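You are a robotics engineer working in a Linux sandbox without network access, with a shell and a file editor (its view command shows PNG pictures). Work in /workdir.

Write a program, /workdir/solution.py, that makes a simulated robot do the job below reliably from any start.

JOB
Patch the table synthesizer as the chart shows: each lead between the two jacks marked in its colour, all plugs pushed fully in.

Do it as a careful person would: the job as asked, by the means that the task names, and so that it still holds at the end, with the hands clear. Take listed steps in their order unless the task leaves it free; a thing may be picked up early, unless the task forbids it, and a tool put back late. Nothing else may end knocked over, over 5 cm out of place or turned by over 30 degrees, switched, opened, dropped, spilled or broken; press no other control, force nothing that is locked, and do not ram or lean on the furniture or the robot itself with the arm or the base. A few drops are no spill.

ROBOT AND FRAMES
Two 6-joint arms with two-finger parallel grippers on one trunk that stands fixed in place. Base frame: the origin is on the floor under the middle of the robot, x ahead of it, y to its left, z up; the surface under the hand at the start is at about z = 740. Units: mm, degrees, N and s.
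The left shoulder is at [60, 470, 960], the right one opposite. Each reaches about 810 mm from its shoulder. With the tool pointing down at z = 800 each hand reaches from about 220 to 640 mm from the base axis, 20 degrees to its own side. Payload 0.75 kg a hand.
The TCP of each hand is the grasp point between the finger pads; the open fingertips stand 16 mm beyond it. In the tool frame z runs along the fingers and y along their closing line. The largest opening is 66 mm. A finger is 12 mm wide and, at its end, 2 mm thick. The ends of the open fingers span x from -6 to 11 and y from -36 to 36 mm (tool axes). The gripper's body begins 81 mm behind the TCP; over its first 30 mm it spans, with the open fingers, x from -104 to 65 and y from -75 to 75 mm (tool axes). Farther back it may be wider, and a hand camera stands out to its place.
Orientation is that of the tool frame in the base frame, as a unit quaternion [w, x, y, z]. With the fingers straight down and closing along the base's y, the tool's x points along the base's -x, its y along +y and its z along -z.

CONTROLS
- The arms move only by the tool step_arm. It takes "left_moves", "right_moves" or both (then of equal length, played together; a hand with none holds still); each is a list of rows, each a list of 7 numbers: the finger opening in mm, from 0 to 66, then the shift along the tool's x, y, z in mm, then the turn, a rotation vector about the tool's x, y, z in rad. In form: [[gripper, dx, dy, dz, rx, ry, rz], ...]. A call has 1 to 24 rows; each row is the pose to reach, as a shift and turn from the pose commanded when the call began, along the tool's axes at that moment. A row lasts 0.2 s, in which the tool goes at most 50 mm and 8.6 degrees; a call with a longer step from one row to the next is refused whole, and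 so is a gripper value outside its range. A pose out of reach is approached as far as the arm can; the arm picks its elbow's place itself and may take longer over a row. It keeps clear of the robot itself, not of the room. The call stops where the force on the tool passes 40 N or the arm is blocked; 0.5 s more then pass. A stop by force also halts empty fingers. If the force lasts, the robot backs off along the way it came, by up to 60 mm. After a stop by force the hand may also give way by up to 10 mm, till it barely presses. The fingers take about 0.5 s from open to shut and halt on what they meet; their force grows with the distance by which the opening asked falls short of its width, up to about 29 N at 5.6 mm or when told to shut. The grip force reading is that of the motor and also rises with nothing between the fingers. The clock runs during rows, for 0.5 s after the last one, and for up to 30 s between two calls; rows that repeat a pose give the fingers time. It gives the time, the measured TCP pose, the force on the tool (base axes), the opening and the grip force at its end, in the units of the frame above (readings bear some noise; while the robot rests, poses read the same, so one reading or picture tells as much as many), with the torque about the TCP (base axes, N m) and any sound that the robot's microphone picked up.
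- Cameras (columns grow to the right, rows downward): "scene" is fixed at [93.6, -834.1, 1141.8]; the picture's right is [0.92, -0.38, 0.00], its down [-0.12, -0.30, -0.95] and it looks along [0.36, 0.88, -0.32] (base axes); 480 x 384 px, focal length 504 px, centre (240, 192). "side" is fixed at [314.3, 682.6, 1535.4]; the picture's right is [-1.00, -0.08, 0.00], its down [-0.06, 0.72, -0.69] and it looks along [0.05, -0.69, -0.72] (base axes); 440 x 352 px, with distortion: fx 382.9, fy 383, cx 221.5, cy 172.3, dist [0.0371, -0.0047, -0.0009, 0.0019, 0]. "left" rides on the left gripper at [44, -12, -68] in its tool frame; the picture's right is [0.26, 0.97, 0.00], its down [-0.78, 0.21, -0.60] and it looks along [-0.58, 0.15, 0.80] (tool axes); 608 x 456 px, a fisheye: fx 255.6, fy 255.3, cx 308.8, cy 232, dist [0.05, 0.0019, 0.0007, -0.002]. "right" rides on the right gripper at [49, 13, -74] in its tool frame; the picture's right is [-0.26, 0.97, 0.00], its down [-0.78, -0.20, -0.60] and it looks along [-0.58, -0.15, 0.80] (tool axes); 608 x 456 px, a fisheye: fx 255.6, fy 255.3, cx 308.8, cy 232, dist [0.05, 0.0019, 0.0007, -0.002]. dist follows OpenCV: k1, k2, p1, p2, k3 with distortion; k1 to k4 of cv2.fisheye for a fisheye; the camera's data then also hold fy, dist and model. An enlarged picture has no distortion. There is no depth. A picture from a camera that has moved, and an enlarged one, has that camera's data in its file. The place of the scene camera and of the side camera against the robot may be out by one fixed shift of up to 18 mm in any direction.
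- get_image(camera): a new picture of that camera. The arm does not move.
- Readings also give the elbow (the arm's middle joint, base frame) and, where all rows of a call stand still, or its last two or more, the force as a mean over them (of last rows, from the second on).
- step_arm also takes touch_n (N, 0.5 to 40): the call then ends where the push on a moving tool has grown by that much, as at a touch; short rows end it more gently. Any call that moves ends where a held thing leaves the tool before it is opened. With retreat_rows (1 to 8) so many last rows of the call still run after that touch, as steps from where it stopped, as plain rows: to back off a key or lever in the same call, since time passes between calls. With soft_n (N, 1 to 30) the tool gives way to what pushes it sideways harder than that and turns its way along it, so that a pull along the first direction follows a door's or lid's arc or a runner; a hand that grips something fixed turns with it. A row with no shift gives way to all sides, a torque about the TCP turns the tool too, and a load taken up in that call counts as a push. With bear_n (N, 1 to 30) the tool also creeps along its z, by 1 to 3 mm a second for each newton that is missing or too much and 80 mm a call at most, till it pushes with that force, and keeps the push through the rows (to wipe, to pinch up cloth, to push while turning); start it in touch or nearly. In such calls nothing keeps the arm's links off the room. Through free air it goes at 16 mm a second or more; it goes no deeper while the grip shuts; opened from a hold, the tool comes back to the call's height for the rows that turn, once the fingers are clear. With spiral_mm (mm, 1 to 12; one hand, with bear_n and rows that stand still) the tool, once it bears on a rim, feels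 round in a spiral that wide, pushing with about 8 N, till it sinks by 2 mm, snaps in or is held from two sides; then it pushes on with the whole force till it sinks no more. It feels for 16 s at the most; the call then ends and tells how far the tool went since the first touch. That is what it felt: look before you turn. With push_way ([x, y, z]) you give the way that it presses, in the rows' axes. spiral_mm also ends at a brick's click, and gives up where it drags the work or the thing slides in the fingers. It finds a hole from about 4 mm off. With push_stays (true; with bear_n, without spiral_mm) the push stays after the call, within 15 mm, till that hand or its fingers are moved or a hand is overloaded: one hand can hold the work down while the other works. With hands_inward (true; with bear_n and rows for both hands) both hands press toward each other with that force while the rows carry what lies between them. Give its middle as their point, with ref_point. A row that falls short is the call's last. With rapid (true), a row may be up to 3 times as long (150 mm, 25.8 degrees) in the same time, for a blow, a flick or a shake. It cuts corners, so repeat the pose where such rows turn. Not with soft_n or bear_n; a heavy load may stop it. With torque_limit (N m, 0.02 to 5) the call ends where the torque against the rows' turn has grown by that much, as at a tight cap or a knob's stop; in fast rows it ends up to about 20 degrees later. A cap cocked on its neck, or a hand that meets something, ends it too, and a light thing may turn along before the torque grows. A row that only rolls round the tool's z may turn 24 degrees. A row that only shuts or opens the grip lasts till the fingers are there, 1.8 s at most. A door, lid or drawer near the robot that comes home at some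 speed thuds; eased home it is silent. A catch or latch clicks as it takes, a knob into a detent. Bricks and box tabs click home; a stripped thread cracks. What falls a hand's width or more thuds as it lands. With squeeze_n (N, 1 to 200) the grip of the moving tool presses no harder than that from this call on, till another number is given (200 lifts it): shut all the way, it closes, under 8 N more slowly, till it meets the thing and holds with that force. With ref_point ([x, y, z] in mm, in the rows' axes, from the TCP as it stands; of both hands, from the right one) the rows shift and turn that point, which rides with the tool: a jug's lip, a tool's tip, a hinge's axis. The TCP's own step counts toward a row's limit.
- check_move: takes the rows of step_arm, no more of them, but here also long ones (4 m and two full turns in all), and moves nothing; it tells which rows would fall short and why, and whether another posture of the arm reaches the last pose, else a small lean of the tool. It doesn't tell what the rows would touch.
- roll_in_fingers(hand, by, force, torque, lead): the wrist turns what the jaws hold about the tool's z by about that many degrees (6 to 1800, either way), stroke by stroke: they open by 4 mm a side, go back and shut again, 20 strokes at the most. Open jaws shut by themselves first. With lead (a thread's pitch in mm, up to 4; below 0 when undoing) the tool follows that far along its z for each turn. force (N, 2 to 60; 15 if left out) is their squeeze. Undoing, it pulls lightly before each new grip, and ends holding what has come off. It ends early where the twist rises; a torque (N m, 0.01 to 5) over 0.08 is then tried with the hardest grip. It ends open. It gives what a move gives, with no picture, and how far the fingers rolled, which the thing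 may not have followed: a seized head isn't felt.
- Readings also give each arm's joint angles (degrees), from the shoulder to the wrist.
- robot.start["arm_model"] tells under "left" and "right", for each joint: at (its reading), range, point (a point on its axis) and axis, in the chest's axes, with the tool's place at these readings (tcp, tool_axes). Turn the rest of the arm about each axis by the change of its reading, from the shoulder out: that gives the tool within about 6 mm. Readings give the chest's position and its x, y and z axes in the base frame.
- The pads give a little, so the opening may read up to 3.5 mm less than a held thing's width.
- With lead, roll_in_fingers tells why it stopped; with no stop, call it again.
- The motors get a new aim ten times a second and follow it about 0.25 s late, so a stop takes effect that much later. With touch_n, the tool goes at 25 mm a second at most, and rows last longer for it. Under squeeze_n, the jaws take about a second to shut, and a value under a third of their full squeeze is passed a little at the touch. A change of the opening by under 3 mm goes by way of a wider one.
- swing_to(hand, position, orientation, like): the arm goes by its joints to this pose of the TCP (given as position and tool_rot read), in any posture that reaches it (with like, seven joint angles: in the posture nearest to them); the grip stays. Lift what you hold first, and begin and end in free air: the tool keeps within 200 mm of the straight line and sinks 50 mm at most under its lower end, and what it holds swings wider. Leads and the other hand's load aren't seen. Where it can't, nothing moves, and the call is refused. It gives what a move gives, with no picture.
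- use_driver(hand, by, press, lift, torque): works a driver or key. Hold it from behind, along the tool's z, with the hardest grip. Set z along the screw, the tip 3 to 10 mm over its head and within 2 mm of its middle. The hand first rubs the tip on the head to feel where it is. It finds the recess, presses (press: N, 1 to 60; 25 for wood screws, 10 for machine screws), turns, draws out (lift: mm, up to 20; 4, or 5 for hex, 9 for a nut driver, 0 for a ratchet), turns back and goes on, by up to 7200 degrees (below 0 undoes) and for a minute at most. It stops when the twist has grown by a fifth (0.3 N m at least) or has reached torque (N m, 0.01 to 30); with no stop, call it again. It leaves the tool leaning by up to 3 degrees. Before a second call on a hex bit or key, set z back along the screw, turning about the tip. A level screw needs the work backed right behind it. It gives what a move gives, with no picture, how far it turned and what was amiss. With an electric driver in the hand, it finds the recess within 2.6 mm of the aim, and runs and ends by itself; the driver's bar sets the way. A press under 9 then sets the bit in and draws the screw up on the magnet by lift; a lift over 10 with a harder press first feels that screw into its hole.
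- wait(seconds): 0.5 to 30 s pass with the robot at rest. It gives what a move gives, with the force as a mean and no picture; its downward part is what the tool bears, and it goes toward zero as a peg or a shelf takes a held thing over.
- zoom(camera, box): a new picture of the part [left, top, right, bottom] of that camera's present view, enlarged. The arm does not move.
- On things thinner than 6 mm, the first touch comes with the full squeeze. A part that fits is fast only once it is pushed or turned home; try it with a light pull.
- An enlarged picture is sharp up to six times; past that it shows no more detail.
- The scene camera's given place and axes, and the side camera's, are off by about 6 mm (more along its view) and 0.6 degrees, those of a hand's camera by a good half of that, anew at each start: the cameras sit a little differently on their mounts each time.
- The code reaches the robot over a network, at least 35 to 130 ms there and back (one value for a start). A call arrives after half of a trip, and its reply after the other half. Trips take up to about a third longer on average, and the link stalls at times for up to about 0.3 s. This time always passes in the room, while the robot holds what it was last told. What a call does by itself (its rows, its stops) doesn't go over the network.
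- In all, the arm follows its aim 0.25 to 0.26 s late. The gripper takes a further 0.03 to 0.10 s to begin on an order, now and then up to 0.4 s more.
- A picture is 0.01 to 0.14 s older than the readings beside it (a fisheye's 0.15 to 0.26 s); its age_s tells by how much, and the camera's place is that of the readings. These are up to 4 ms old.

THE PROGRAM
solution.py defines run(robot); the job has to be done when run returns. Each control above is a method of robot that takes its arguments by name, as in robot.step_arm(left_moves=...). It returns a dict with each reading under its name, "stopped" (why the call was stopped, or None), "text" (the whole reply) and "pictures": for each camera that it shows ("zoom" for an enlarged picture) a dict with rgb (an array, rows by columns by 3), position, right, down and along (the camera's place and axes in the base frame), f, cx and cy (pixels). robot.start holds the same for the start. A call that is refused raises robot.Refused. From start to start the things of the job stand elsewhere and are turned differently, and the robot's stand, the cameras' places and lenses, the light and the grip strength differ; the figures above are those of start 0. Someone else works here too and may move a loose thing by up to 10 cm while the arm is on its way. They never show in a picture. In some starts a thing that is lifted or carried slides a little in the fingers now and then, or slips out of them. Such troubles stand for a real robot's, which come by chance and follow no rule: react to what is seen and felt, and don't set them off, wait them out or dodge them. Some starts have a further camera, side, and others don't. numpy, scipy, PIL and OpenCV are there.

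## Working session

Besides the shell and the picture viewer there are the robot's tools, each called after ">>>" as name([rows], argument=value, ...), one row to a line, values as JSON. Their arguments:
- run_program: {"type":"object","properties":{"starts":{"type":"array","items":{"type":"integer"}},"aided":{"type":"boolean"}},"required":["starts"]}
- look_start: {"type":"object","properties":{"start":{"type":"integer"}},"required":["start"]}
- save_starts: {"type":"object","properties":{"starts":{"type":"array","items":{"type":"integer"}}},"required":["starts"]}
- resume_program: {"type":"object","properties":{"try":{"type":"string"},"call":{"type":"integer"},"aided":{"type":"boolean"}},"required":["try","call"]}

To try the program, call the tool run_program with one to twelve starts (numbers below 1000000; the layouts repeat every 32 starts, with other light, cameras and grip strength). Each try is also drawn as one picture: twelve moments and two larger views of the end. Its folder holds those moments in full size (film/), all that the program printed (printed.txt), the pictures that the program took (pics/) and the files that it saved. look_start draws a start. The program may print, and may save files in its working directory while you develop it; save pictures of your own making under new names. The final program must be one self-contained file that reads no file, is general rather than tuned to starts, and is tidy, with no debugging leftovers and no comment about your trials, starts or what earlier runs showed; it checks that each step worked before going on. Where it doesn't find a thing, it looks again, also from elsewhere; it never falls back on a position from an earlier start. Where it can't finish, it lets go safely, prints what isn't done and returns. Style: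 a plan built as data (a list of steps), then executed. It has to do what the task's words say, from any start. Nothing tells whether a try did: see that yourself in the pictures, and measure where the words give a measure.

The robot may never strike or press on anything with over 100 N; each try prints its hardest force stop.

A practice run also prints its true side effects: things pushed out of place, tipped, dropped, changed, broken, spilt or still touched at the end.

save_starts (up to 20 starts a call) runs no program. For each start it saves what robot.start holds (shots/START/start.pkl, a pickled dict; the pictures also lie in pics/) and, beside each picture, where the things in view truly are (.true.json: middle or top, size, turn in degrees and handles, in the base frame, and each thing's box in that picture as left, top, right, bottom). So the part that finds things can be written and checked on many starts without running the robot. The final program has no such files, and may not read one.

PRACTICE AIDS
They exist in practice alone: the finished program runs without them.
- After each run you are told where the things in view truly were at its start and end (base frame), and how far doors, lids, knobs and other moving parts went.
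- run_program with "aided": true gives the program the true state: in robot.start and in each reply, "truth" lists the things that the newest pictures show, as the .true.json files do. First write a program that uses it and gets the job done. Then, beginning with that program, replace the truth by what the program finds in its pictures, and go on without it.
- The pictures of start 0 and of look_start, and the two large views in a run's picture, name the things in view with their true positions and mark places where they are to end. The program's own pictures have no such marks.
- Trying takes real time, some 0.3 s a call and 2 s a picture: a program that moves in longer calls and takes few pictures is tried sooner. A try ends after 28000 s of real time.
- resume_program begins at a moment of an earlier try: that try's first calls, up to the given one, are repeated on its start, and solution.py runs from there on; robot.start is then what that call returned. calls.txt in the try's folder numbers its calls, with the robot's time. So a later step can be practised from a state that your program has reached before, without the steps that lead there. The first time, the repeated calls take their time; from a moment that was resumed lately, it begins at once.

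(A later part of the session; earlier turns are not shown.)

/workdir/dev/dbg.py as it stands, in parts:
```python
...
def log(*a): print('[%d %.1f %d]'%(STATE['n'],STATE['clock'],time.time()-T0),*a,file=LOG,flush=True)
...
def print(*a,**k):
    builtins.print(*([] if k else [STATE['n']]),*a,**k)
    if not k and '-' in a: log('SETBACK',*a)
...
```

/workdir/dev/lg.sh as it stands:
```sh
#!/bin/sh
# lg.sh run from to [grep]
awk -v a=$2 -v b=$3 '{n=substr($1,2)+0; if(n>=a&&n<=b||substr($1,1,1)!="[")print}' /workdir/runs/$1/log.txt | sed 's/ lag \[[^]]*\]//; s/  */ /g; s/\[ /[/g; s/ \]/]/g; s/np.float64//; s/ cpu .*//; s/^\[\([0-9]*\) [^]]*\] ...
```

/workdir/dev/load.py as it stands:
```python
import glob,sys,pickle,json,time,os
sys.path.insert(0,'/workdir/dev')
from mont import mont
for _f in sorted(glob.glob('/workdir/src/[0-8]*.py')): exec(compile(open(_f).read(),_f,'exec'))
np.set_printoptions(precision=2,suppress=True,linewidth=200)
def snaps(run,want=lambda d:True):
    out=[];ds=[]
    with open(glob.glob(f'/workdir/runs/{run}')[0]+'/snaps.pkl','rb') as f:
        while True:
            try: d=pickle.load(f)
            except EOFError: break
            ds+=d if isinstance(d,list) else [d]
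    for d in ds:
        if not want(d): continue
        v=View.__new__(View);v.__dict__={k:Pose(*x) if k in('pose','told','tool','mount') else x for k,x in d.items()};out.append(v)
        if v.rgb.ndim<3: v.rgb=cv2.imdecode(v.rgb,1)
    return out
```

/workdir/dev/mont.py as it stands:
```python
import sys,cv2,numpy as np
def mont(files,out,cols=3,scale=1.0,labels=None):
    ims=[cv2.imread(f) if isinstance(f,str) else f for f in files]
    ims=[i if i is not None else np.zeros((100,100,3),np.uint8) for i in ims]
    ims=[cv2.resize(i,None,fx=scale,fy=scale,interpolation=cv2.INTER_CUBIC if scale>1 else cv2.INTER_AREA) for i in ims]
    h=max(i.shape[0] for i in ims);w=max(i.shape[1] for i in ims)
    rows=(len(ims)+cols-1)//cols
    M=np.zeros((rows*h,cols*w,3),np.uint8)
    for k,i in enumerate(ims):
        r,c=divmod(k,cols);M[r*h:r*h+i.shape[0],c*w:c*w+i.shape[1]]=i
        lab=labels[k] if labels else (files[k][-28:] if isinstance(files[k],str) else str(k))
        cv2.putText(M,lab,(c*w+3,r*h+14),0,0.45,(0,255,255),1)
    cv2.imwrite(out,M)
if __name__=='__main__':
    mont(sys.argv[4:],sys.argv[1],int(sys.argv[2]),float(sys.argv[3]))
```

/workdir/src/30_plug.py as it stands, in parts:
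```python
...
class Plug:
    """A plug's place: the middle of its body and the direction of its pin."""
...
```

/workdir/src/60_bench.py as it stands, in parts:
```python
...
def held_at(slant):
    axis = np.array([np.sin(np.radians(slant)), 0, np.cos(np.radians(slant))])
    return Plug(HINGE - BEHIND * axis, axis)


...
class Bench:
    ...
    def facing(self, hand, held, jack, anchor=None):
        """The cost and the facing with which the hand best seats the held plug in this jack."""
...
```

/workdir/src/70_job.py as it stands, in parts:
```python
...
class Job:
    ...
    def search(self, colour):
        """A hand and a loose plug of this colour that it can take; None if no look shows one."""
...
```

```bash
cd /workdir/dev && cat t_mock.py | head -80; cat st_relay.py; cat dbg.py | head -120; ls
```

```text
# kinematic dry run with perception stubbed
import os,sys,pickle,numpy as np
os.makedirs('/tmp/mock',exist_ok=True);os.chdir('/tmp/mock')
G={};exec(compile(open('/workdir/solution.py').read(),'/workdir/solution.py','exec'),G);globals().update({k:v for k,v in G.items() if k not in('print',)})
G['WATCH']=0;G['dump']=lambda:None
S=pickle.load(open('/workdir/shots/2/start.pkl','rb'))
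class R:
    class Refused(Exception): pass
    def __init__(s):
        s.start=S;s.r={k:v for k,v in S.items()};s.r['text']='snap'
    def step_arm(s,**k):
        for h in('left','right'):
            if h+'_moves' in k:
                rows=np.array(k[h+'_moves']);assert len(rows)<=24
                d=np.diff(np.r_[np.zeros((1,7)),rows],axis=0);assert norm(d[:,1:4]).max()<=50
                P=Pose(Rotation.from_quat(np.roll(s.r[h+'_tool_rot'],-1)).as_matrix(),s.r[h+'_position'])@Pose(turn(rows[-1,4:]),rows[-1,1:4])
                s.r[h+'_tool_rot']=np.roll(Rotation.from_matrix(P.R).as_quat(),1);s.r[h+'_position']=P.p;s.r[h+'_finger_gap']=max(rows[-1,0],10.6);s.r['clock']+=.2*len(rows)+.7
        return dict(s.r)
    def get_image(s,camera): return S
    def zoom(s,camera,box): return {'text':'','pictures':{'zoom':S['pictures'][camera]}}
PAT=dict(red=(0,8),yellow=(1,12),pink=(3,5),green=(6,9),blue=(11,16),purple=(7,17),black=(19,20),orange=(15,21))
AT=dict(blue=(-35,250),yellow=(40,280),black=(100,250),pink=(195,210),green=(-60,-260),red=(0,-240),orange=(60,-280),purple=(170,-270))
Linkage.lags=lambda s,q:np.zeros((2,6));Linkage.give=lambda s,q,f:0*q
Hand.take_bearings=lambda *a:True;Hand.sight_fingertips=lambda s:(1,s.mount.inverse()(GRIP))
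Job.held_plug=lambda s,h,e:held_at(float(rng.uniform(34,47)));Job.sight=lambda s,h,p,c:p;Job.survey=lambda s,h:None
def rc(s): s.patches=PAT
Job.read_chart=rc
G['standing_in']=lambda v,f,j,h:np.exp(-h**2)
def search(s,c):
    a=s.anchor(c)
    if a is None: p=Plug([*AT[c],-49],[0,-np.sign(AT[c][1]),0])
    else:
        w=s.whereabouts[c];sd=np.sign(w[1]);p=Plug([w[0],sd*205,-33],[0,sd*.6,-.8])
    h=s.hands[int(p.middle[1]<0)];s.look(h,*LOOKS[1],opening=66);return h,p
Job.search=search
_f=Bench.facing;_i=Job.__init__
def facing(s,h,held,j,a=None):
    r=_f(s,h,held,j,a)
    if sys._getframe(1).f_code.co_name in('enter','pull_out'): OUT.append('%d%s%s(%.0f)'%(j,h.name[0],r[1],r[0]))
    return r
Bench.facing=facing
def init(s,r): _i(s,r);s.calibration.state[:4]=PAN
Job.__init__=init
rng=np.random.default_rng(0)
for PAN in eval(sys.argv[1]):
    OUT=[];r=R();G['run'](r);print(PAN,'%.0f s'%r.r['clock'],*OUT)
import glob,re,sys
for f in sorted(glob.glob('/workdir/runs/%s*/log.txt'%sys.argv[1])):
    st=0
    for l in open(f):
        if '>> hand_over' in l: st=1;out=[f.split('/')[3],l.split()[0],l.split()[-1]]
        elif st==1 and '<< ease_in' in l and 'True' in l: st=2
        elif st==2 and ' move ' in l:
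            e=re.search(r'err \[([^]]*)\].* F \[([^]]*)\]',l);out.append('%s/%s'%(e.group(1).split()[2],e.group(2).replace(' ','')))
            if 'opening' in l: st=3
        elif st>=2 and 'TEXT' in l and 'heard' in l: out.append(l.split('heard:')[1].strip())
        elif st==3 and '>> pull_out' in l: out.append(l.split('pull_out')[1].strip())
        elif st and '<< hand_over' in l: out.append(l.split('->')[1].split('cpu')[0][10:28]);print(*out);st=0
        elif st and 'SETBACK' in l: print(*out,l.split(' - ')[1].strip());st=0

# ---------------- development helpers
import pickle, time, sys, traceback
np.set_printoptions(precision=2,suppress=True,linewidth=200)
SNAPS=[];LOG=open('log.txt','w');T0=time.time();STATE={'clock':0,'n':0}
def log(*a): print('[%d %.1f %d]'%(STATE['n'],STATE['clock'],time.time()-T0),*a,file=LOG,flush=True)
class Spy:
    def __init__(s,r): s._r=r;s.start=r.start;s.Refused=r.Refused;STATE['robot']=s
    def __getattr__(s,k):
        def f(**kw):
            r=getattr(s._r,k)(**kw);STATE['n']+=1;STATE['clock']=r.get('clock',STATE['clock'])
            if 'truth' in r: STATE['truth']=r['truth']
            ex=[l for l in r['text'].split('\n') if not l.startswith(('clock','left_','right_','chest','left joints','right joints'))]
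            if ex and k not in('zoom','get_image'): log('   TEXT',' | '.join(ex))
            return r
        return f
_move=Hand.move
def move(s,*g,**kw):
    ok=_move(s,*g,**kw);e=g[-1].twist_to(s.pose) if g else np.zeros(6)
    log(s.name[0],'move',s.pose(GRIP).round(1),'err',e[:3].round(1),np.degrees(e[3:]).round(1),'F',s.reply[s.name+'_wrist_force'],'gap',s.gap,s.reply[s.name+'_finger_force'],'strain %.1f'%s.strain(s.pose),kw or '')
    return ok
Hand.move=move
_pic=Hand.picture
def picture(s,*a,**kw):
    v=_pic(s,*a,**kw);v.n=STATE['n'];v.hand=s.name;v.gap=s.gap;v.tool=s.pose;v.mount=s.mount;v.tag=STATE.get('tag');v.by=sys._getframe(1).f_code.co_name;SNAPS.append(v);return v
Hand.picture=picture
_tb=Hand.take_bearings
def take_bearings(s,v,j,sh):
    g=v.pose;ok=_tb(s,v,j,sh);e=g.twist_to(v.pose);st=s.calibration.state
    log(s.name[0],'bearings',ok,e[:3].round(1),np.degrees(e[3:]),sh,'panel',st[:3].round(1),np.degrees(st[3]).round(2));return ok
Hand.take_bearings=take_bearings
def watch(cal,X,size,cam='scene'):
    r=STATE['robot'];v=View(r.start['pictures'][cam]);X=cal.panel(cal.state)(X);u=v.project(X);h=size/2*v.focal[0]/norm(X-v.pose.p)
    H,W=v.rgb.shape[:2]
    try: r.zoom(camera=cam,box=[int(x) for x in (max(0,u[0]-h*1.25),max(0,u[1]-h),min(W,u[0]+h*1.25),min(H,u[1]+h))])
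    except r.Refused as e: log('refused',e)
def dump():
    def plain(x): return (x.R,x.p) if isinstance(x,Pose) else x
    pickle.dump([{k:plain(x) for k,x in v.__dict__.items() if k not in('hsv','fields')} for v in SNAPS],open('snaps.pkl','wb'))
def fmt(x):
    if isinstance(x,Plug): return 'Plug(%s %s th%.0f s%.2f)'%(x.middle.round(1),x.axis,slant_of(x),x.support)
    if isinstance(x,Hand): return x.name[0]
    if isinstance(x,Pose): return 'Pose(%s z%s)'%(x.p.round(),x.R[:,2])
    if isinstance(x,(list,tuple)): return '['+', '.join(map(fmt,x))+']'
    if isinstance(x,View) or isinstance(x,np.ndarray) and x.size>50: return ''
    if isinstance(x,float): return '%.1f'%x
    return str(x)
def trace(cls,*names,enter=False):
    for n in names:
        def w(f,n=n):
            def g(s,*a,**k):
                if enter: log('>>',n,fmt(a))
                t=time.process_time();r=f(s,*a,**k);log('<<',n,fmt(a),'->',fmt(r),'cpu %.2f'%(time.process_time()-t));return r
            return g
        setattr(cls,n,w(getattr(cls,n)))
trace(Job,'plug_in','search','pick','turn_plug','seat','hand_over','pull_out','hang_out','recover','find_panel','inspect',enter=True)
trace(Job,'close_up','draw_up','held_plug','ease_in','heights_of_plugs','order','sight');trace(Bench,'grasp','ledge');trace(Hand,'sight_fingertips')
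def dump():
    def plain(x): return (x.R,x.p) if isinstance(x,Pose) else x
    with open('snaps.pkl','ab') as f:
        for v in SNAPS:
            d={k:plain(x) for k,x in v.__dict__.items()};d['rgb']=cv2.imencode('.jpg',v.rgb,[1,97,cv2.IMWRITE_JPEG_SAMPLING_FACTOR,cv2.IMWRITE_JPEG_SAMPLING_FACTOR_444])[1];pickle.dump(d,f)
    SNAPS.clear()

CALLS=open('calls.pkl','wb')
_play=Hand.play
def play(s,aims,options):
    q0=s.angles;ok=_play(s,aims,options)
    pickle.dump(dict(n=STATE['n'],hand=s.name,q0=q0,q=s.angles,aims=np.array([s.linkage.joints(a) for a in aims]),options=options,opening=s.opening,tag=STATE.get('tag'),by=sys._getframe(3).f_code.co_name,
        reply={k:v for k,v in s.reply.items() if k not in('pictures','truth')}),CALLS);CALLS.flush();return ok
Hand.play=play

def wrap(n,before=None,after=None):
    f=getattr(Job,n)
    def g(s,*a,**k):
        if before: before(s,*a)
        r=f(s,*a,**k)
        if after: after(s,*a)
        return r
    g.__name__=n;setattr(Job,n,g)
def _w(s,*a):
    if WATCH: watch(s.calibration,[0,0,0],520)
    dump()
wrap('plug_in',lambda s,c:STATE.update(tag=c),_w);wrap('recover',_w);wrap('inspect',lambda s:STATE.update(tag='inspect'),_w)
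wrap('order',lambda s:log(s.whereabouts,s.sureness,s.crossings))
import builtins
def print(*a,**k):
    builtins.print(*([] if k else [STATE['n']]),*a,**k)
    if not k and '-' in a: log('SETBACK',*a)
_run=run
def run(robot):
    try: _run(Spy(robot))
    except Exception: log(traceback.format_exc());print('EXC')
    dump()
WATCH=1
an1.py
cal.pkl
cal1.py
cal2.py
cal3.py
cl.py
dbg.py
e1.py
e2.py
e3.py
e4.py
e_ceil.py
e_ceil2.py
e_common.py
e_far.py
e_rel.py
ed.py
f1.py
f2.py
f3.py
f4.py
fing.pkl
fing.py
fing2.py
fld.py
geo0.py
kfit.py
kin0.py
lagfit.py
lagfit2.py
lagfit3.py
lagfit4.py
lg.sh
lib0.py
load.py
mk.sh
mont.py
parse.py
r1.py
show.py
st_cost.py
st_land.py
st_relay.py
st_seat.py
st_short.py
st_strad.py
st_strain.py
sum.sh
t2.py
t3.py
t4.py
t5.py
t6.py
t7.py
t_bias.py
t_bk2.py
t_bk3.py
t_bk4.py
t_bk5.py
t_bk6.py
t_bk7.py
t_bk8.py
t_bk9.py
t_black.py
t_cast.py
t_cast2.py
t_ceil.py
t_chart0.py
t_chart1.py
t_chart2.py
t_chart3.py
t_cmp.py
t_col.py
t_col2.py
t_cross.py
t_cross0.py
t_edge.py
t_far.py
t_far2.py
t_find.py
t_glare.py
t_insp.py
t_insp2.py
t_lay.py
t_mock.py
t_ord.py
t_p.py
t_reg.py
t_replay.py
t_replay2.py
t_search.py
t_sight.py
t_sight2.py
t_sight3.py
t_sv.py
t_sv2.py
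t_tips.py
t_wide.py
wat.py
```

```bash
cd /workdir/dev && cat > st_16.py <<'EOF'
from load import *
import re
rows=[]
for d in sorted(glob.glob('/workdir/runs/02*')):
    calls={}
    with open(d+'/calls.pkl','rb') as f:
        while True:
            try: c=pickle.load(f);calls[c['n']]=c
            except Exception: break
    L=open(d+'/log.txt').read().split('\n');cur=None;pan=None
    for i,l in enumerate(L):
        if 'bearings True' in l: pan=l.split('panel')[1]
        if '>> seat' in l:
            m=re.search(r'seat \[(\w), Plug.*th(-?\d+) s\S+\), (\d+), (\w+)',l)
            cur=dict(run=d.split('/')[-1],n=int(l[1:].split()[0]),hand=m[1],th=int(m[2]),jack=int(m[3]),pan=pan,ease='',res='?',q=None);rows.append(cur)
        if cur is None: continue
        if '<< ease_in' in l:
            cur['ease']+='T' if 'True' in l else 'F'
            if cur['q'] is None:
                n=int(l[1:].split()[0]);cur['q']=np.degrees(calls[n]['q']).round();cur['strain']=float(re.search(r'strain (\S+)',L[i-1])[1]);cur['f']=re.search(r'\), (-?\d+),',l)[1]
        if '<< seat' in l: cur['res']='ok';cur=None
        elif 'SETBACK' in l: cur['res']=l.split(' - ')[1];cur=None
for r in rows:
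    if (r['hand']=='l' and r['jack']>=12 and r['jack']%4==0 or r['hand']=='r' and r['jack']<12 and r['jack']%4==0) and (r.get('strain',0)>0 or r['ease']!='T'): print(*r.values())
import collections
c=collections.defaultdict(list)
for r in rows: c[r['jack'],r['hand']].append(r['ease']=='T' and r['res']=='ok')
print({k:'%d/%d'%(sum(v),len(v)) for k,v in sorted(c.items())})
EOF
python3 st_16.py
```

```text
020_start98 514 l 38 12  [448.5   2.6 795.4] 5.27 TT the plug would not snap home [ 55.  54.  55. -32.  44.  48.] 0.0 -24
020_start98 581 l 39 12  [448.7   2.6 795.4] 5.33 TT the plug would not snap home [ 56.  52.  59. -40.  41.  55.] 0.0 -24
020_start98 654 l 38 12  [447.9   2.1 795.3] 5.02 TT ok [ 56.  53.  59. -38.  41.  53.] 0.0 -24
021_start130 681 l 43 16  [447.6   2.8 795.5] 5.04 TT ok [ 58.  63.  40. -35.  44.  46.] 0.0 -30
021_start23 374 l 42 16  [493.7  14.8 796.4] 3.85 T ok [47. 66. 34.  2. 40. -3.] 1.1 -54
021_start3 153 l 45 12  [492.3 -44.6 796.1] 9.29 FFFFTT ok [ 47.  59.  48.   4.  27. -11.] 0.0 -60
022_start74 435 l 40 12  [461.  117.3 795.8] -0.26 FT ok [ 48.  38.  88. -50.  29.  78.] 0.0 -12
026_start224 90 r 48 0  [429.7  -6.4 795.3] -3.81 T ok [-58.  61.  49.  31.  18. -37.] 2.8 48
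028_start307 87 r 50 0  [401.7   3.9 795.6] 7.86 FT ok [-65.  60.  53.  57.  27. -70.] 0.0 30
028_start311 391 l 43 16  [494.3  15.4 796.2] 3.95 TT ok [ 46.  62.  46.  12.  27. -19.] 0.0 -60
029_start335 89 r 50 0  [390.2  16.3 796.2] -3.04 T ok [-65.  65.  39.  40.  34. -47.] 0.4 42
029_start343 420 l 49 16  [497.   17.9 796.1] 3.21 FF the plug lies askew in the fingers [ 43.  69.  26.  19.  49. -28.] inf -66
029_start70 380 l 46 16  [500.7   7.4 795.6] 3.55 FFFFF the pin would not enter its jack [ 45.  62.  45.  25.  22. -30.] 0.6 -60
{(0, 'l'): '42/42', (0, 'r'): '17/18', (1, 'l'): '60/62', (3, 'l'): '59/59', (5, 'l'): '60/63', (6, 'l'): '5/5', (6, 'r'): '55/55', (7, 'l'): '4/5', (7, 'r'): '52/53', (8, 'l'): '6/6', (8, 'r'): '54/54', (9, 'l'): '5/5', (9, 'r'): '51/55', (11, 'l'): '60/61', (11, 'r'): '1/1', (12, 'l'): '51/56', (12, 'r'): '5/6', (15, 'r'): '58/60', (16, 'l'): '34/38', (16, 'r'): '23/31', (17, 'r'): '56/60', (19, 'r'): '59/59', (20, 'r'): '62/67', (21, 'r'): '59/60'}
```

```bash
cd /workdir/dev && cat > t_eff.py <<'EOF'
import os,sys,pickle,numpy as np,glob
G={};exec(''.join(open(f).read() for f in sorted(glob.glob('/workdir/src/[0-8]*.py'))),G);globals().update(G)
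S=pickle.load(open('/workdir/shots/2/start.pkl','rb'))
class R: start=S
j=Job(R)
for pan in [(493.7,14.8,796.4,3.85),(497,17.9,796,3.2),(500.7,7.4,795.6,3.55),(492.3,-44.6,796,9.3),(470,0,796,3),(450,0,796,5),(450,-30,796,0)]:
    j.calibration.state[:4]=*pan[:3],np.radians(pan[3])
    print(pan)
    for h,jk in((0,16),(1,16),(0,12),(1,12),(1,8),(1,0)):
        print('  ',j.hands[h],jk,['%d:%.1f/%s'%(s,*j.bench.facing(j.hands[h],held_at(s),jk)) for s in (32,35,38,40,42,44,47,50)])
EOF
python3 t_eff.py; W=230 sh lg.sh 029_start70 378 440
```

```text
(493.7, 14.8, 796.4, 3.85)
   left 16 ['32:inf/None', '35:inf/None', '38:inf/None', '40:3.6/-54', '42:0.7/-48', '44:0.3/-42', '47:0.2/-36', '50:0.1/-30']
   right 16 ['32:0.0/12', '35:0.0/12', '38:0.0/12', '40:0.0/12', '42:0.0/12', '44:0.0/12', '47:0.0/6', '50:0.0/6']
   left 12 ['32:0.0/-24', '35:0.0/-18', '38:0.0/-18', '40:0.0/-18', '42:0.0/-18', '44:0.0/-18', '47:0.0/-18', '50:0.0/-18']
   right 12 ['32:0.0/12', '35:0.0/12', '38:0.0/12', '40:0.0/12', '42:0.0/12', '44:0.0/12', '47:0.0/12', '50:0.0/12']
   right 8 ['32:inf/None', '35:0.2/36', '38:0.0/24', '40:0.0/24', '42:0.0/18', '44:0.0/18', '47:0.0/12', '50:0.0/12']
   right 0 ['32:inf/None', '35:inf/None', '38:inf/None', '40:inf/None', '42:inf/None', '44:inf/None', '47:inf/None', '50:inf/None']
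(497, 17.9, 796, 3.2)
   left 16 ['32:inf/None', '35:inf/None', '38:inf/None', '40:3.3/-48', '42:0.6/-48', '44:0.3/-42', '47:0.2/-36', '50:0.1/-30']
   right 16 ['32:0.0/12', '35:0.0/12', '38:0.0/12', '40:0.0/12', '42:0.0/12', '44:0.0/12', '47:0.0/12', '50:0.0/6']
   left 12 ['32:0.0/-24', '35:0.0/-18', '38:0.0/-18', '40:0.0/-18', '42:0.0/-18', '44:0.0/-18', '47:0.0/-18', '50:0.0/-18']
   right 12 ['32:0.0/12', '35:0.0/12', '38:0.0/12', '40:0.0/12', '42:0.0/12', '44:0.0/12', '47:0.0/12', '50:0.0/12']
   right 8 ['32:inf/None', '35:1.6/42', '38:0.1/30', '40:0.0/24', '42:0.0/24', '44:0.0/18', '47:0.0/18', '50:0.0/18']
   right 0 ['32:inf/None', '35:inf/None', '38:inf/None', '40:inf/None', '42:inf/None', '44:inf/None', '47:inf/None', '50:inf/None']
(500.7, 7.4, 795.6, 3.55)
   left 16 ['32:inf/None', '35:inf/None', '38:inf/None', '40:inf/None', '42:inf/None', '44:4.3/-48', '47:0.6/-48', '50:0.5/-42']
   right 16 ['32:0.0/12', '35:0.0/12', '38:0.0/12', '40:0.0/12', '42:0.0/12', '44:0.0/12', '47:0.0/6', '50:0.0/6']
   left 12 ['32:0.2/-36', '35:0.0/-24', '38:0.0/-18', '40:0.0/-18', '42:0.0/-18', '44:0.0/-18', '47:0.0/-18', '50:0.0/-18']
   right 12 ['32:0.0/12', '35:0.0/12', '38:0.0/12', '40:0.0/12', '42:0.0/12', '44:0.0/12', '47:0.0/12', '50:0.0/12']
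   right 8 ['32:inf/None', '35:0.2/36', '38:0.0/24', '40:0.0/18', '42:0.0/18', '44:0.0/18', '47:0.0/12', '50:0.0/12']
   right 0 ['32:inf/None', '35:inf/None', '38:inf/None', '40:inf/None', '42:inf/None', '44:inf/None', '47:inf/None', '50:inf/None']
(492.3, -44.6, 796, 9.3)
   left 16 ['32:inf/None', '35:inf/None', '38:inf/None', '40:inf/None', '42:inf/None', '44:inf/None', '47:inf/None', '50:inf/None']
   right 16 ['32:0.0/12', '35:0.0/6', '38:0.1/6', '40:0.1/0', '42:0.1/0', '44:0.1/0', '47:0.1/0', '50:0.2/0']
   left 12 ['32:inf/None', '35:inf/None', '38:inf/None', '40:1.5/-54', '42:0.5/-48', '44:0.3/-42', '47:0.2/-36', '50:0.2/-36']
   right 12 ['32:0.0/12', '35:0.0/12', '38:0.0/12', '40:0.0/6', '42:0.0/6', '44:0.0/6', '47:0.1/6', '50:0.1/6']
   right 8 ['32:0.0/12', '35:0.0/12', '38:0.0/12', '40:0.0/12', '42:0.0/12', '44:0.0/12', '47:0.0/12', '50:0.0/6']
   right 0 ['32:inf/None', '35:inf/None', '38:inf/None', '40:inf/None', '42:inf/None', '44:1.7/42', '47:0.2/36', '50:0.1/30']
(470, 0, 796, 3)
   left 16 ['32:inf/None', '35:inf/None', '38:4.2/-54', '40:0.8/-48', '42:0.3/-42', '44:0.2/-36', '47:0.2/-36', '50:0.1/-30']
   right 16 ['32:0.0/12', '35:0.0/12', '38:0.0/12', '40:0.0/12', '42:0.0/12', '44:0.0/6', '47:0.0/6', '50:0.0/6']
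   left 12 ['32:0.0/-18', '35:0.0/-18', '38:0.0/-18', '40:0.0/-18', '42:0.0/-18', '44:0.0/-18', '47:0.0/-18', '50:0.0/-18']
   right 12 ['32:0.0/12', '35:0.0/12', '38:0.0/12', '40:0.0/12', '42:0.0/12', '44:0.0/12', '47:0.0/12', '50:0.0/12']
   right 8 ['32:0.0/18', '35:0.0/12', '38:0.0/12', '40:0.0/12', '42:0.0/12', '44:0.0/12', '47:0.0/12', '50:0.0/12']
   right 0 ['32:inf/None', '35:inf/None', '38:inf/None', '40:inf/None', '42:inf/None', '44:inf/None', '47:inf/None', '50:inf/None']
(450, 0, 796, 5)
   left 16 ['32:inf/None', '35:1.0/-54', '38:0.3/-42', '40:0.2/-36', '42:0.2/-36', '44:0.1/-30', '47:0.1/-30', '50:0.0/-24']
   right 16 ['32:0.0/12', '35:0.0/12', '38:0.0/12', '40:0.0/12', '42:0.0/6', '44:0.0/6', '47:0.0/6', '50:0.0/6']
   left 12 ['32:0.0/-18', '35:0.0/-18', '38:0.0/-18', '40:0.0/-18', '42:0.0/-18', '44:0.0/-18', '47:0.0/-18', '50:0.0/-18']
   right 12 ['32:0.0/12', '35:0.0/12', '38:0.0/12', '40:0.0/12', '42:0.0/12', '44:0.0/12', '47:0.0/12', '50:0.0/12']
   right 8 ['32:0.0/12', '35:0.0/12', '38:0.0/12', '40:0.0/12', '42:0.0/12', '44:0.0/12', '47:0.0/12', '50:0.0/12']
   right 0 ['32:inf/None', '35:inf/None', '38:inf/None', '40:inf/None', '42:inf/None', '44:inf/None', '47:inf/None', '50:4.5/48']
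(450, -30, 796, 0)
   left 16 ['32:inf/None', '35:inf/None', '38:inf/None', '40:inf/None', '42:4.5/-54', '44:1.2/-54', '47:0.3/-42', '50:0.2/-36']
   right 16 ['32:0.0/12', '35:0.0/12', '38:0.0/12', '40:0.0/12', '42:0.0/6', '44:0.0/6', '47:0.0/6', '50:0.1/0']
   left 12 ['32:0.1/-30', '35:0.0/-24', '38:0.0/-18', '40:0.0/-18', '42:0.0/-18', '44:0.0/-18', '47:0.0/-18', '50:0.0/-18']
   right 12 ['32:0.0/12', '35:0.0/12', '38:0.0/12', '40:0.0/12', '42:0.0/12', '44:0.0/12', '47:0.0/12', '50:0.0/12']
   right 8 ['32:0.0/12', '35:0.0/12', '38:0.0/12', '40:0.0/12', '42:0.0/12', '44:0.0/12', '47:0.0/12', '50:0.0/12']
   right 0 ['32:inf/None', '35:inf/None', '38:inf/None', '40:inf/None', '42:1.8/54', '44:0.5/48', '47:0.3/42', '50:0.2/36']
378 l move [-14.3 206.9 -35.8] err [0. 0. 0.] [0. 0. 0.] F [-5.0, 1.6, 1.7] gap 10.3 31.2 strain 0.0 {'opening': 0, 'squeeze_n': 200}
379 l move [-16.7 211.5 -5.7] err [-1.7 1.8 -4.6] [0.2 0.8 -0.] F [-1.1, 1.1, -1.7] gap 10.3 32.2 strain 0.0 {'pace': 20}
379 << pick [l, Plug([-14.4 209.6 -33.3] [-0.19 0.57 -0.8] th-167 s0.86), blue] -> Plug([5.3 0. 8.4] [0.76 0. 0.65] th50 s0.00)
380 << held_plug [l, Plug([5.3 0. 8.4] [0.76 0. 0.65] th50 s0.00)] -> Plug([4.3 -0.1 8.] [0.71 0.02 0.7] th46 s0.50)
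380 >> seat [l, Plug([4.3 -0.1 8.] [0.71 0.02 0.7] th46 s0.50), 16, blue]
381 l move [40. -70.1 54.6] err [-0.5 0.9 -3.2] [0.4 -0.1 -0.1] F [3.1, -1.5, 1.7] gap 10.3 31.5 strain 0.0 {'rest': 1, 'pace': 32}
382 l bearings True [0.7 0.8 -0.1] [0.05 -0.07 0.06] (0.5, 1.5) panel [500.5 7. 795.6] 3.48
383 l move [52.9 -85.9 36.5] err [3.2 0.6 2.7] [0.4 -0.5 0.2] F [-8.0, 8.3, 3.6] gap 10.3 31.9 strain 0.6 {'pace': 15, 'rest': 1}
384 l bearings True [0.3 0.7 -0.] [-0.03 -0.01 0.05] (0.5, 1.5) panel [500.5 6.6 795.5] 3.45
385 << held_plug [l, Plug([4.3 -0.1 8.] [0.71 0.02 0.7] th46 s0.50)] -> Plug([4.1 0. 8.4] [0.77 0.01 0.64] th51 s0.62)
386 l move [53.3 -87.8 39.6] err [3.8 -1.3 10.3] [-0.4 -1. -0.2] F [9.0, -6.2, 0.6] gap 10.3 32.1 strain 0.3 {'pace': 3}
387 l move [52.6 -86.6 31.3] err [3. -0.2 6.1] [-0.3 -1.2 -0.1] F [5.0, -3.9, 8.0] gap 10.3 32.1 strain 0.7 {'pace': 3, 'push': array([-0., -0., -2.])}
388 l move [44.9 -89.8 26.3] err [-4.4 -3.4 1.1] [0.3 -0.2 -0.8] F [-2.5, 1.7, 9.6] gap 10.3 32.0 strain 0.4 {'pace': 3, 'push': array([-2.5 , 0.65, -3.5])}
389 l move [46.9 -88.4 26.] err [-2.4 -2. 0.8] [-0.2 0.3 -0.] F [-2.1, -4.2, 8.1] gap 10.3 31.7 strain 0.5 {'pace': 3, 'push': array([2.5 , 2.5 , -4.24])}
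390 l move [47. -88.5 25.9] err [-2.3 -2.1 0.9] [-0.2 -0.1 -0.3] F [1.6, -5.2, 9.4] gap 10.3 32.4 strain 0.6 {'pace': 3, 'push': array([2.5 , 2.5 , -5.25])}
391 l move [47.1 -88.4 25.9] err [-2.2 -2. 1.] [-0.3 0. -0.2] F [-0.8, -3.0, 11.0] gap 10.3 31.9 strain 0.6 {'pace': 3, 'push': array([2.5 , 2.5 , -6.64])}
392 l move [47.4 -88.2 25.6] err [-2. -1.8 0.7] [-0.5 0.1 -0.1] F [0.7, -6.5, 13.8] gap 10.3 32.0 strain 0.6 {'pace': 3, 'push': array([2.5 , 2.5 , -8.55])}
392 << ease_in [l, Plug([4.1 0. 8.4] [0.77 0.01 0.64] th51 s0.62), -60, [48. -84. 0.]] -> False
393 l move [46.1 -86.5 38.4] err [-1.3 1.7 -2.2] [0.1 0.2 0.1] F [4.0, -1.6, -2.9] gap 10.3 31.5 strain 0.4 {'pace': 15, 'push': array([0., 0., 0.])}
394 l move [47.8 -84.9 31.4] err [-1.5 1.5 -2.7] [0.1 0.4 -0.1] F [-6.7, 6.4, 4.3] gap 10.3 32.2 strain 0.4 {'pace': 15, 'rest': 1}
395 l bearings True [0.1 0.1 0.1] [0.08 -0.02 0.02] (0.5, 1.5) panel [500.5 6.5 795.6] 3.44
396 << held_plug [l, Plug([4.1 0. 8.4] [0.77 0.01 0.64] th51 s0.62)] -> Plug([4.1 -0. 8.3] [0.8 0. 0.61] th53 s0.62)
397 l move [49. -87.3 32.7] err [-0.5 -0.8 3.5] [-0.3 -0. -0.2] F [7.2, -5.7, -1.2] gap 10.3 32.2 strain 2.0 {'pace': 3}
398 l move [50.1 -89. 30.3] err [0.5 -2.4 5.1] [-0.3 -0.7 -0.3] F [0.7, -1.2, 4.7] gap 10.3 32.3 strain 2.3 {'pace': 3, 'push': array([-0., -0., -2.])}
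399 l move [48.5 -87.6 25.5] err [-1. -1.1 0.3] [-0.1 -0.3 -0.3] F [3.6, -3.8, 12.2] gap 10.3 32.0 strain 2.4 {'pace': 3, 'push': array([-1.44, 2.5 , -3.5])}
400 l move [49.1 -87. 25.6] err [-0.3 -0.5 1.] [-0. -0.5 -0.3] F [-4.2, 2.1, 10.5] gap 10.3 31.8 strain 2.5 {'pace': 3, 'push': array([1.2 , 1.84, -4.24])}
401 l move [49.4 -87.2 25.7] err [-0.1 -0.7 1.1] [-0. -0.6 -0.3] F [2.3, -1.8, 8.8] gap 10.3 32.1 strain 2.5 {'pace': 3, 'push': array([0.1 , 0.8 , -5.25])}
402 l move [49.4 -86.7 25.] err [-0. -0.3 0.4] [0.1 -0.5 -0.1] F [-3.0, 0.7, 10.4] gap 10.3 32.3 strain 2.5 {'pace': 3, 'push': array([-0.37, 1.07, -6.64])}
403 l move [48.8 -86.2 24.] err [-0.7 0.2 0.] [0.3 -0.5 -0.5] F [-6.2, 4.5, 14.0] gap 10.3 32.2 strain 2.3 {'pace': 3, 'push': array([-0.39, 0.27, -8.55])}
403 << ease_in [l, Plug([4.1 -0. 8.3] [0.8 0. 0.61] th53 s0.62), -60, [48. -84. 0.]] -> False
404 l move [46.7 -85.6 31.6] err [-1.9 0.6 -7.4] [0.7 0.6 -0.1] F [0.4, 0.6, -3.2] gap 10.3 32.5 strain 1.4 {'pace': 15, 'push': array([0., 0., 0.])}
405 l move [48.9 -86.1 30.6] err [-0.5 0.3 -3.5] [0.3 0.1 -0.1] F [2.0, -1.1, 1.1] gap 10.3 32.1 strain 1.8 {'pace': 15, 'rest': 1}
406 l bearings True [0.2 0.1 0.2] [0.13 -0.14 0.07] (0.5, 1.5) panel [500.4 6.5 795.6] 3.38
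407 << held_plug [l, Plug([4.1 -0. 8.3] [0.8 0. 0.61] th53 s0.62)] -> Plug([4.2 -0. 8.2] [0.81 0. 0.59] th54 s0.60)
408 l move [50.1 -87.8 31.3] err [-0.4 -1.3 2.] [-0. 0. 0.] F [2.6, -3.2, -0.3] gap 10.3 31.6 strain 3.0 {'pace': 3}
409 l move [49.4 -87.5 27.4] err [-1.1 -0.9 2.1] [0. -0.3 -0.4] F [0.2, -0.4, 7.1] gap 10.3 31.4 strain 3.4 {'pace': 3, 'push': array([-0., -0., -2.])}
410 l move [50.3 -87. 26.8] err [-0.2 -0.4 1.5] [0.1 -0.6 -0.1] F [-6.4, 2.7, 8.9] gap 10.3 32.3 strain 3.7 {'pace': 3, 'push': array([1.36, 1.27, -3.5])}
411 l move [50.7 -87.5 26.9] err [0.1 -0.9 1.6] [-0.2 -0.2 -0.1] F [1.2, -1.2, 7.8] gap 10.3 31.9 strain 3.5 {'pace': 3, 'push': array([-0.16, 0.6 , -4.24])}
412 l move [49.6 -87.1 25.9] err [-1. -0.5 0.6] [0. -0.7 -0.3] F [4.9, -4.3, 9.7] gap 10.3 32.0 strain 4.0 {'pace': 3, 'push': array([-0.38, 1.5 , -5.25])}
413 l move [49.2 -86.5 25.4] err [-1.3 0.1 0.5] [0.3 -0.5 -0.5] F [-4.8, 3.0, 10.8] gap 10.3 31.4 strain 3.6 {'pace': 3, 'push': array([0.87, 0.7 , -6.64])}
414 l move [49.2 -86.9 25.4] err [-1.3 -0.3 1.] [0.2 -0.5 -0.7] F [-1.1, 1.4, 13.5] gap 10.3 31.7 strain 3.5 {'pace': 3, 'push': array([1.63, -0.32, -8.55])}
414 << ease_in [l, Plug([4.2 -0. 8.2] [0.81 0. 0.59] th54 s0.60), -60, [49. -84. 0.]] -> False
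415 l move [47.2 -84.6 34.] err [-2. 2.2 -6.3] [0.6 0.4 0.2] F [2.6, -1.9, -3.8] gap 10.3 31.6 strain 2.8 {'pace': 15, 'push': array([0., 0., 0.])}
416 l move [48.9 -86.2 30.8] err [-0.6 0.3 -3.4] [0.2 0.1 -0.1] F [2.0, -1.4, 1.3] gap 10.3 32.0 strain 3.0 {'pace': 15, 'rest': 1}
417 l bearings True [0. 0.2 0.2] [0.11 0.02 0.08] (0.5, 1.5) panel [500.5 6.4 795.6] 3.33
418 << held_plug [l, Plug([4.2 -0. 8.2] [0.81 0. 0.59] th54 s0.60)] -> Plug([4.2 -0. 8.3] [0.77 0.01 0.64] th50 s0.61)
419 l move [47.7 -85.9 27.8] err [-1.3 -0.3 -1.4] [-0.3 -0.2 0.1] F [-7.7, 7.2, 2.3] gap 10.3 32.0 strain 0.6 {'pace': 3}
420 l move [47.9 -85.7 26.2] err [-1. -0.1 1.] [0.2 0. -0.3] F [-6.8, 4.9, 4.6] gap 10.3 31.5 strain 0.3 {'pace': 3, 'push': array([-0., -0., -2.])}
421 l move [48.6 -85.7 25.7] err [-0.3 -0.1 0.5] [0.1 0. -0.2] F [-4.0, 2.9, 5.0] gap 10.3 32.5 strain 0.3 {'pace': 3, 'push': array([1.53, -0.01, -2.74])}
422 l move [49.1 -85.8 24.8] err [0.2 -0.3 0.1] [-0.2 -0.1 0.1] F [7.0, -6.7, 6.7] gap 10.3 31.8 strain 0.5 {'pace': 3, 'push': array([0.48, 0.09, -3.75])}
423 l move [49. -85.9 24.7] err [0.1 -0.3 0.9] [-0. -0.3 -0.1] F [1.8, -1.0, 9.2] gap 10.3 32.1 strain 0.5 {'pace': 3, 'push': array([-0.4 , 0.52, -5.14])}
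424 l move [48.9 -85.8 24.7] err [0. -0.2 1.] [-0.1 -0.1 -0.3] F [1.0, -1.5, 8.5] gap 10.3 32.0 strain 0.4 {'pace': 3, 'push': array([-0.38, 0.52, -7.05])}
424 << ease_in [l, Plug([4.2 -0. 8.3] [0.77 0.01 0.64] th50 s0.61), -60, [47.5 -83.13 0.]] -> False
425 l move [48.4 -84.2 36.4] err [-0.5 1.5 -3.2] [0.6 0.2 -0.] F [-1.6, 1.3, -2.1] gap 10.3 32.3 strain 0.1 {'pace': 15, 'push': array([0., 0., 0.])}
426 l move [49.7 -85.9 29.4] err [0.4 0.4 -4.7] [0.6 0.5 0.2] F [-7.1, 6.1, 1.6] gap 10.3 31.9 strain 0.1 {'pace': 15, 'rest': 1}
427 l bearings True [0.1 -0.3 -0.4] [-0.01 -0.01 -0.11] (0.5, 1.5) panel [500.4 6.5 795.6] 3.4
428 << held_plug [l, Plug([4.2 -0. 8.3] [0.77 0.01 0.64] th50 s0.61)] -> Plug([4.1 -0. 8.3] [0.78 0.01 0.63] th51 s0.61)
429 l move [49.3 -88. 29.8] err [0.5 -0.8 0.7] [-0. 0.2 -0.2] F [8.5, -6.9, -1.7] gap 10.3 32.0 strain 0.5 {'pace': 3}
430 l move [48.5 -87.5 25.7] err [-0.4 -0.3 0.5] [-0.2 -0.1 -0.2] F [4.3, -2.6, 6.8] gap 10.3 31.9 strain 1.0 {'pace': 3, 'push': array([-0., -0., -2.])}
431 l move [48.9 -87. 25.3] err [-0.1 0.2 0.6] [0.1 -0.5 -0.] F [-3.3, 2.5, 7.3] gap 10.3 31.9 strain 1.1 {'pace': 3, 'push': array([0.45, 0.56, -2.74])}
432 l move [48.7 -87.1 25.2] err [-0.2 0.1 0.9] [0.2 -0.5 -0.1] F [-4.3, 3.5, 6.8] gap 10.3 31.8 strain 1.1 {'pace': 3, 'push': array([-0.31, -0.38, -3.75])}
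433 l move [49.1 -87.3 25.] err [0.1 -0. 0.8] [-0.1 -0.4 -0.1] F [-3.6, 1.7, 9.7] gap 10.3 32.1 strain 1.1 {'pace': 3, 'push': array([-0.17, -0.28, -5.14])}
434 l move [49.4 -86.5 23.7] err [0.5 0.7 -0.3] [0.4 -0.6 -0.1] F [-2.3, 3.2, 9.0] gap 10.3 32.3 strain 1.1 {'pace': 3, 'push': array([-0.62, 0.11, -7.05])}
434 << ease_in [l, Plug([4.1 -0. 8.3] [0.78 0.01 0.63] th51 s0.61), -60, [47.5 -84.87 0.]] -> False
435 l move [48.6 -84.4 37.5] err [-0.8 2. -1.1] [0.3 -0. 0.2] F [0.4, -0.1, -2.3] gap 10.3 32.4 strain 0.7 {'pace': 15, 'push': array([0., 0., 0.])}
435 SETBACK patch blue - the pin would not enter its jack
436 >> recover [blue]
437 l move [49.2 -85. 50.1] err [0.5 -0.5 6.5] [-0.3 -0.4 -0.2] F [1.4, -0.2, -2.8] gap 10.3 32.3 strain 0.5 {'pace': 3, 'push': array([0., 0., 2.]), 'squeeze_n': 200}
438 l move [50.1 -86.1 64.8] err [1.3 -1.6 8.6] [-0.8 -1.1 -0.2] F [4.8, -4.8, -2.9] gap 10.3 32.1 strain 0.4 {'pace': 3, 'push': array([0., 0., 2.]), 'squeeze_n': 200}
439 l move [47.9 -84.6 76.9] err [-0.8 -0.1 -0.7] [-0.3 -0.2 -0.3] F [2.0, -2.2, -1.7] gap 10.3 31.8 strain 0.0 {'pace': 15}
439 << draw_up [l] -> None
440 l move [47.7 -83.3 98.9] err [-0.2 1.2 0.5] [0.3 0.1 0.3] F [-0.3, 0.4, -2.9] gap 10.3 31.8 strain 0.0 
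```

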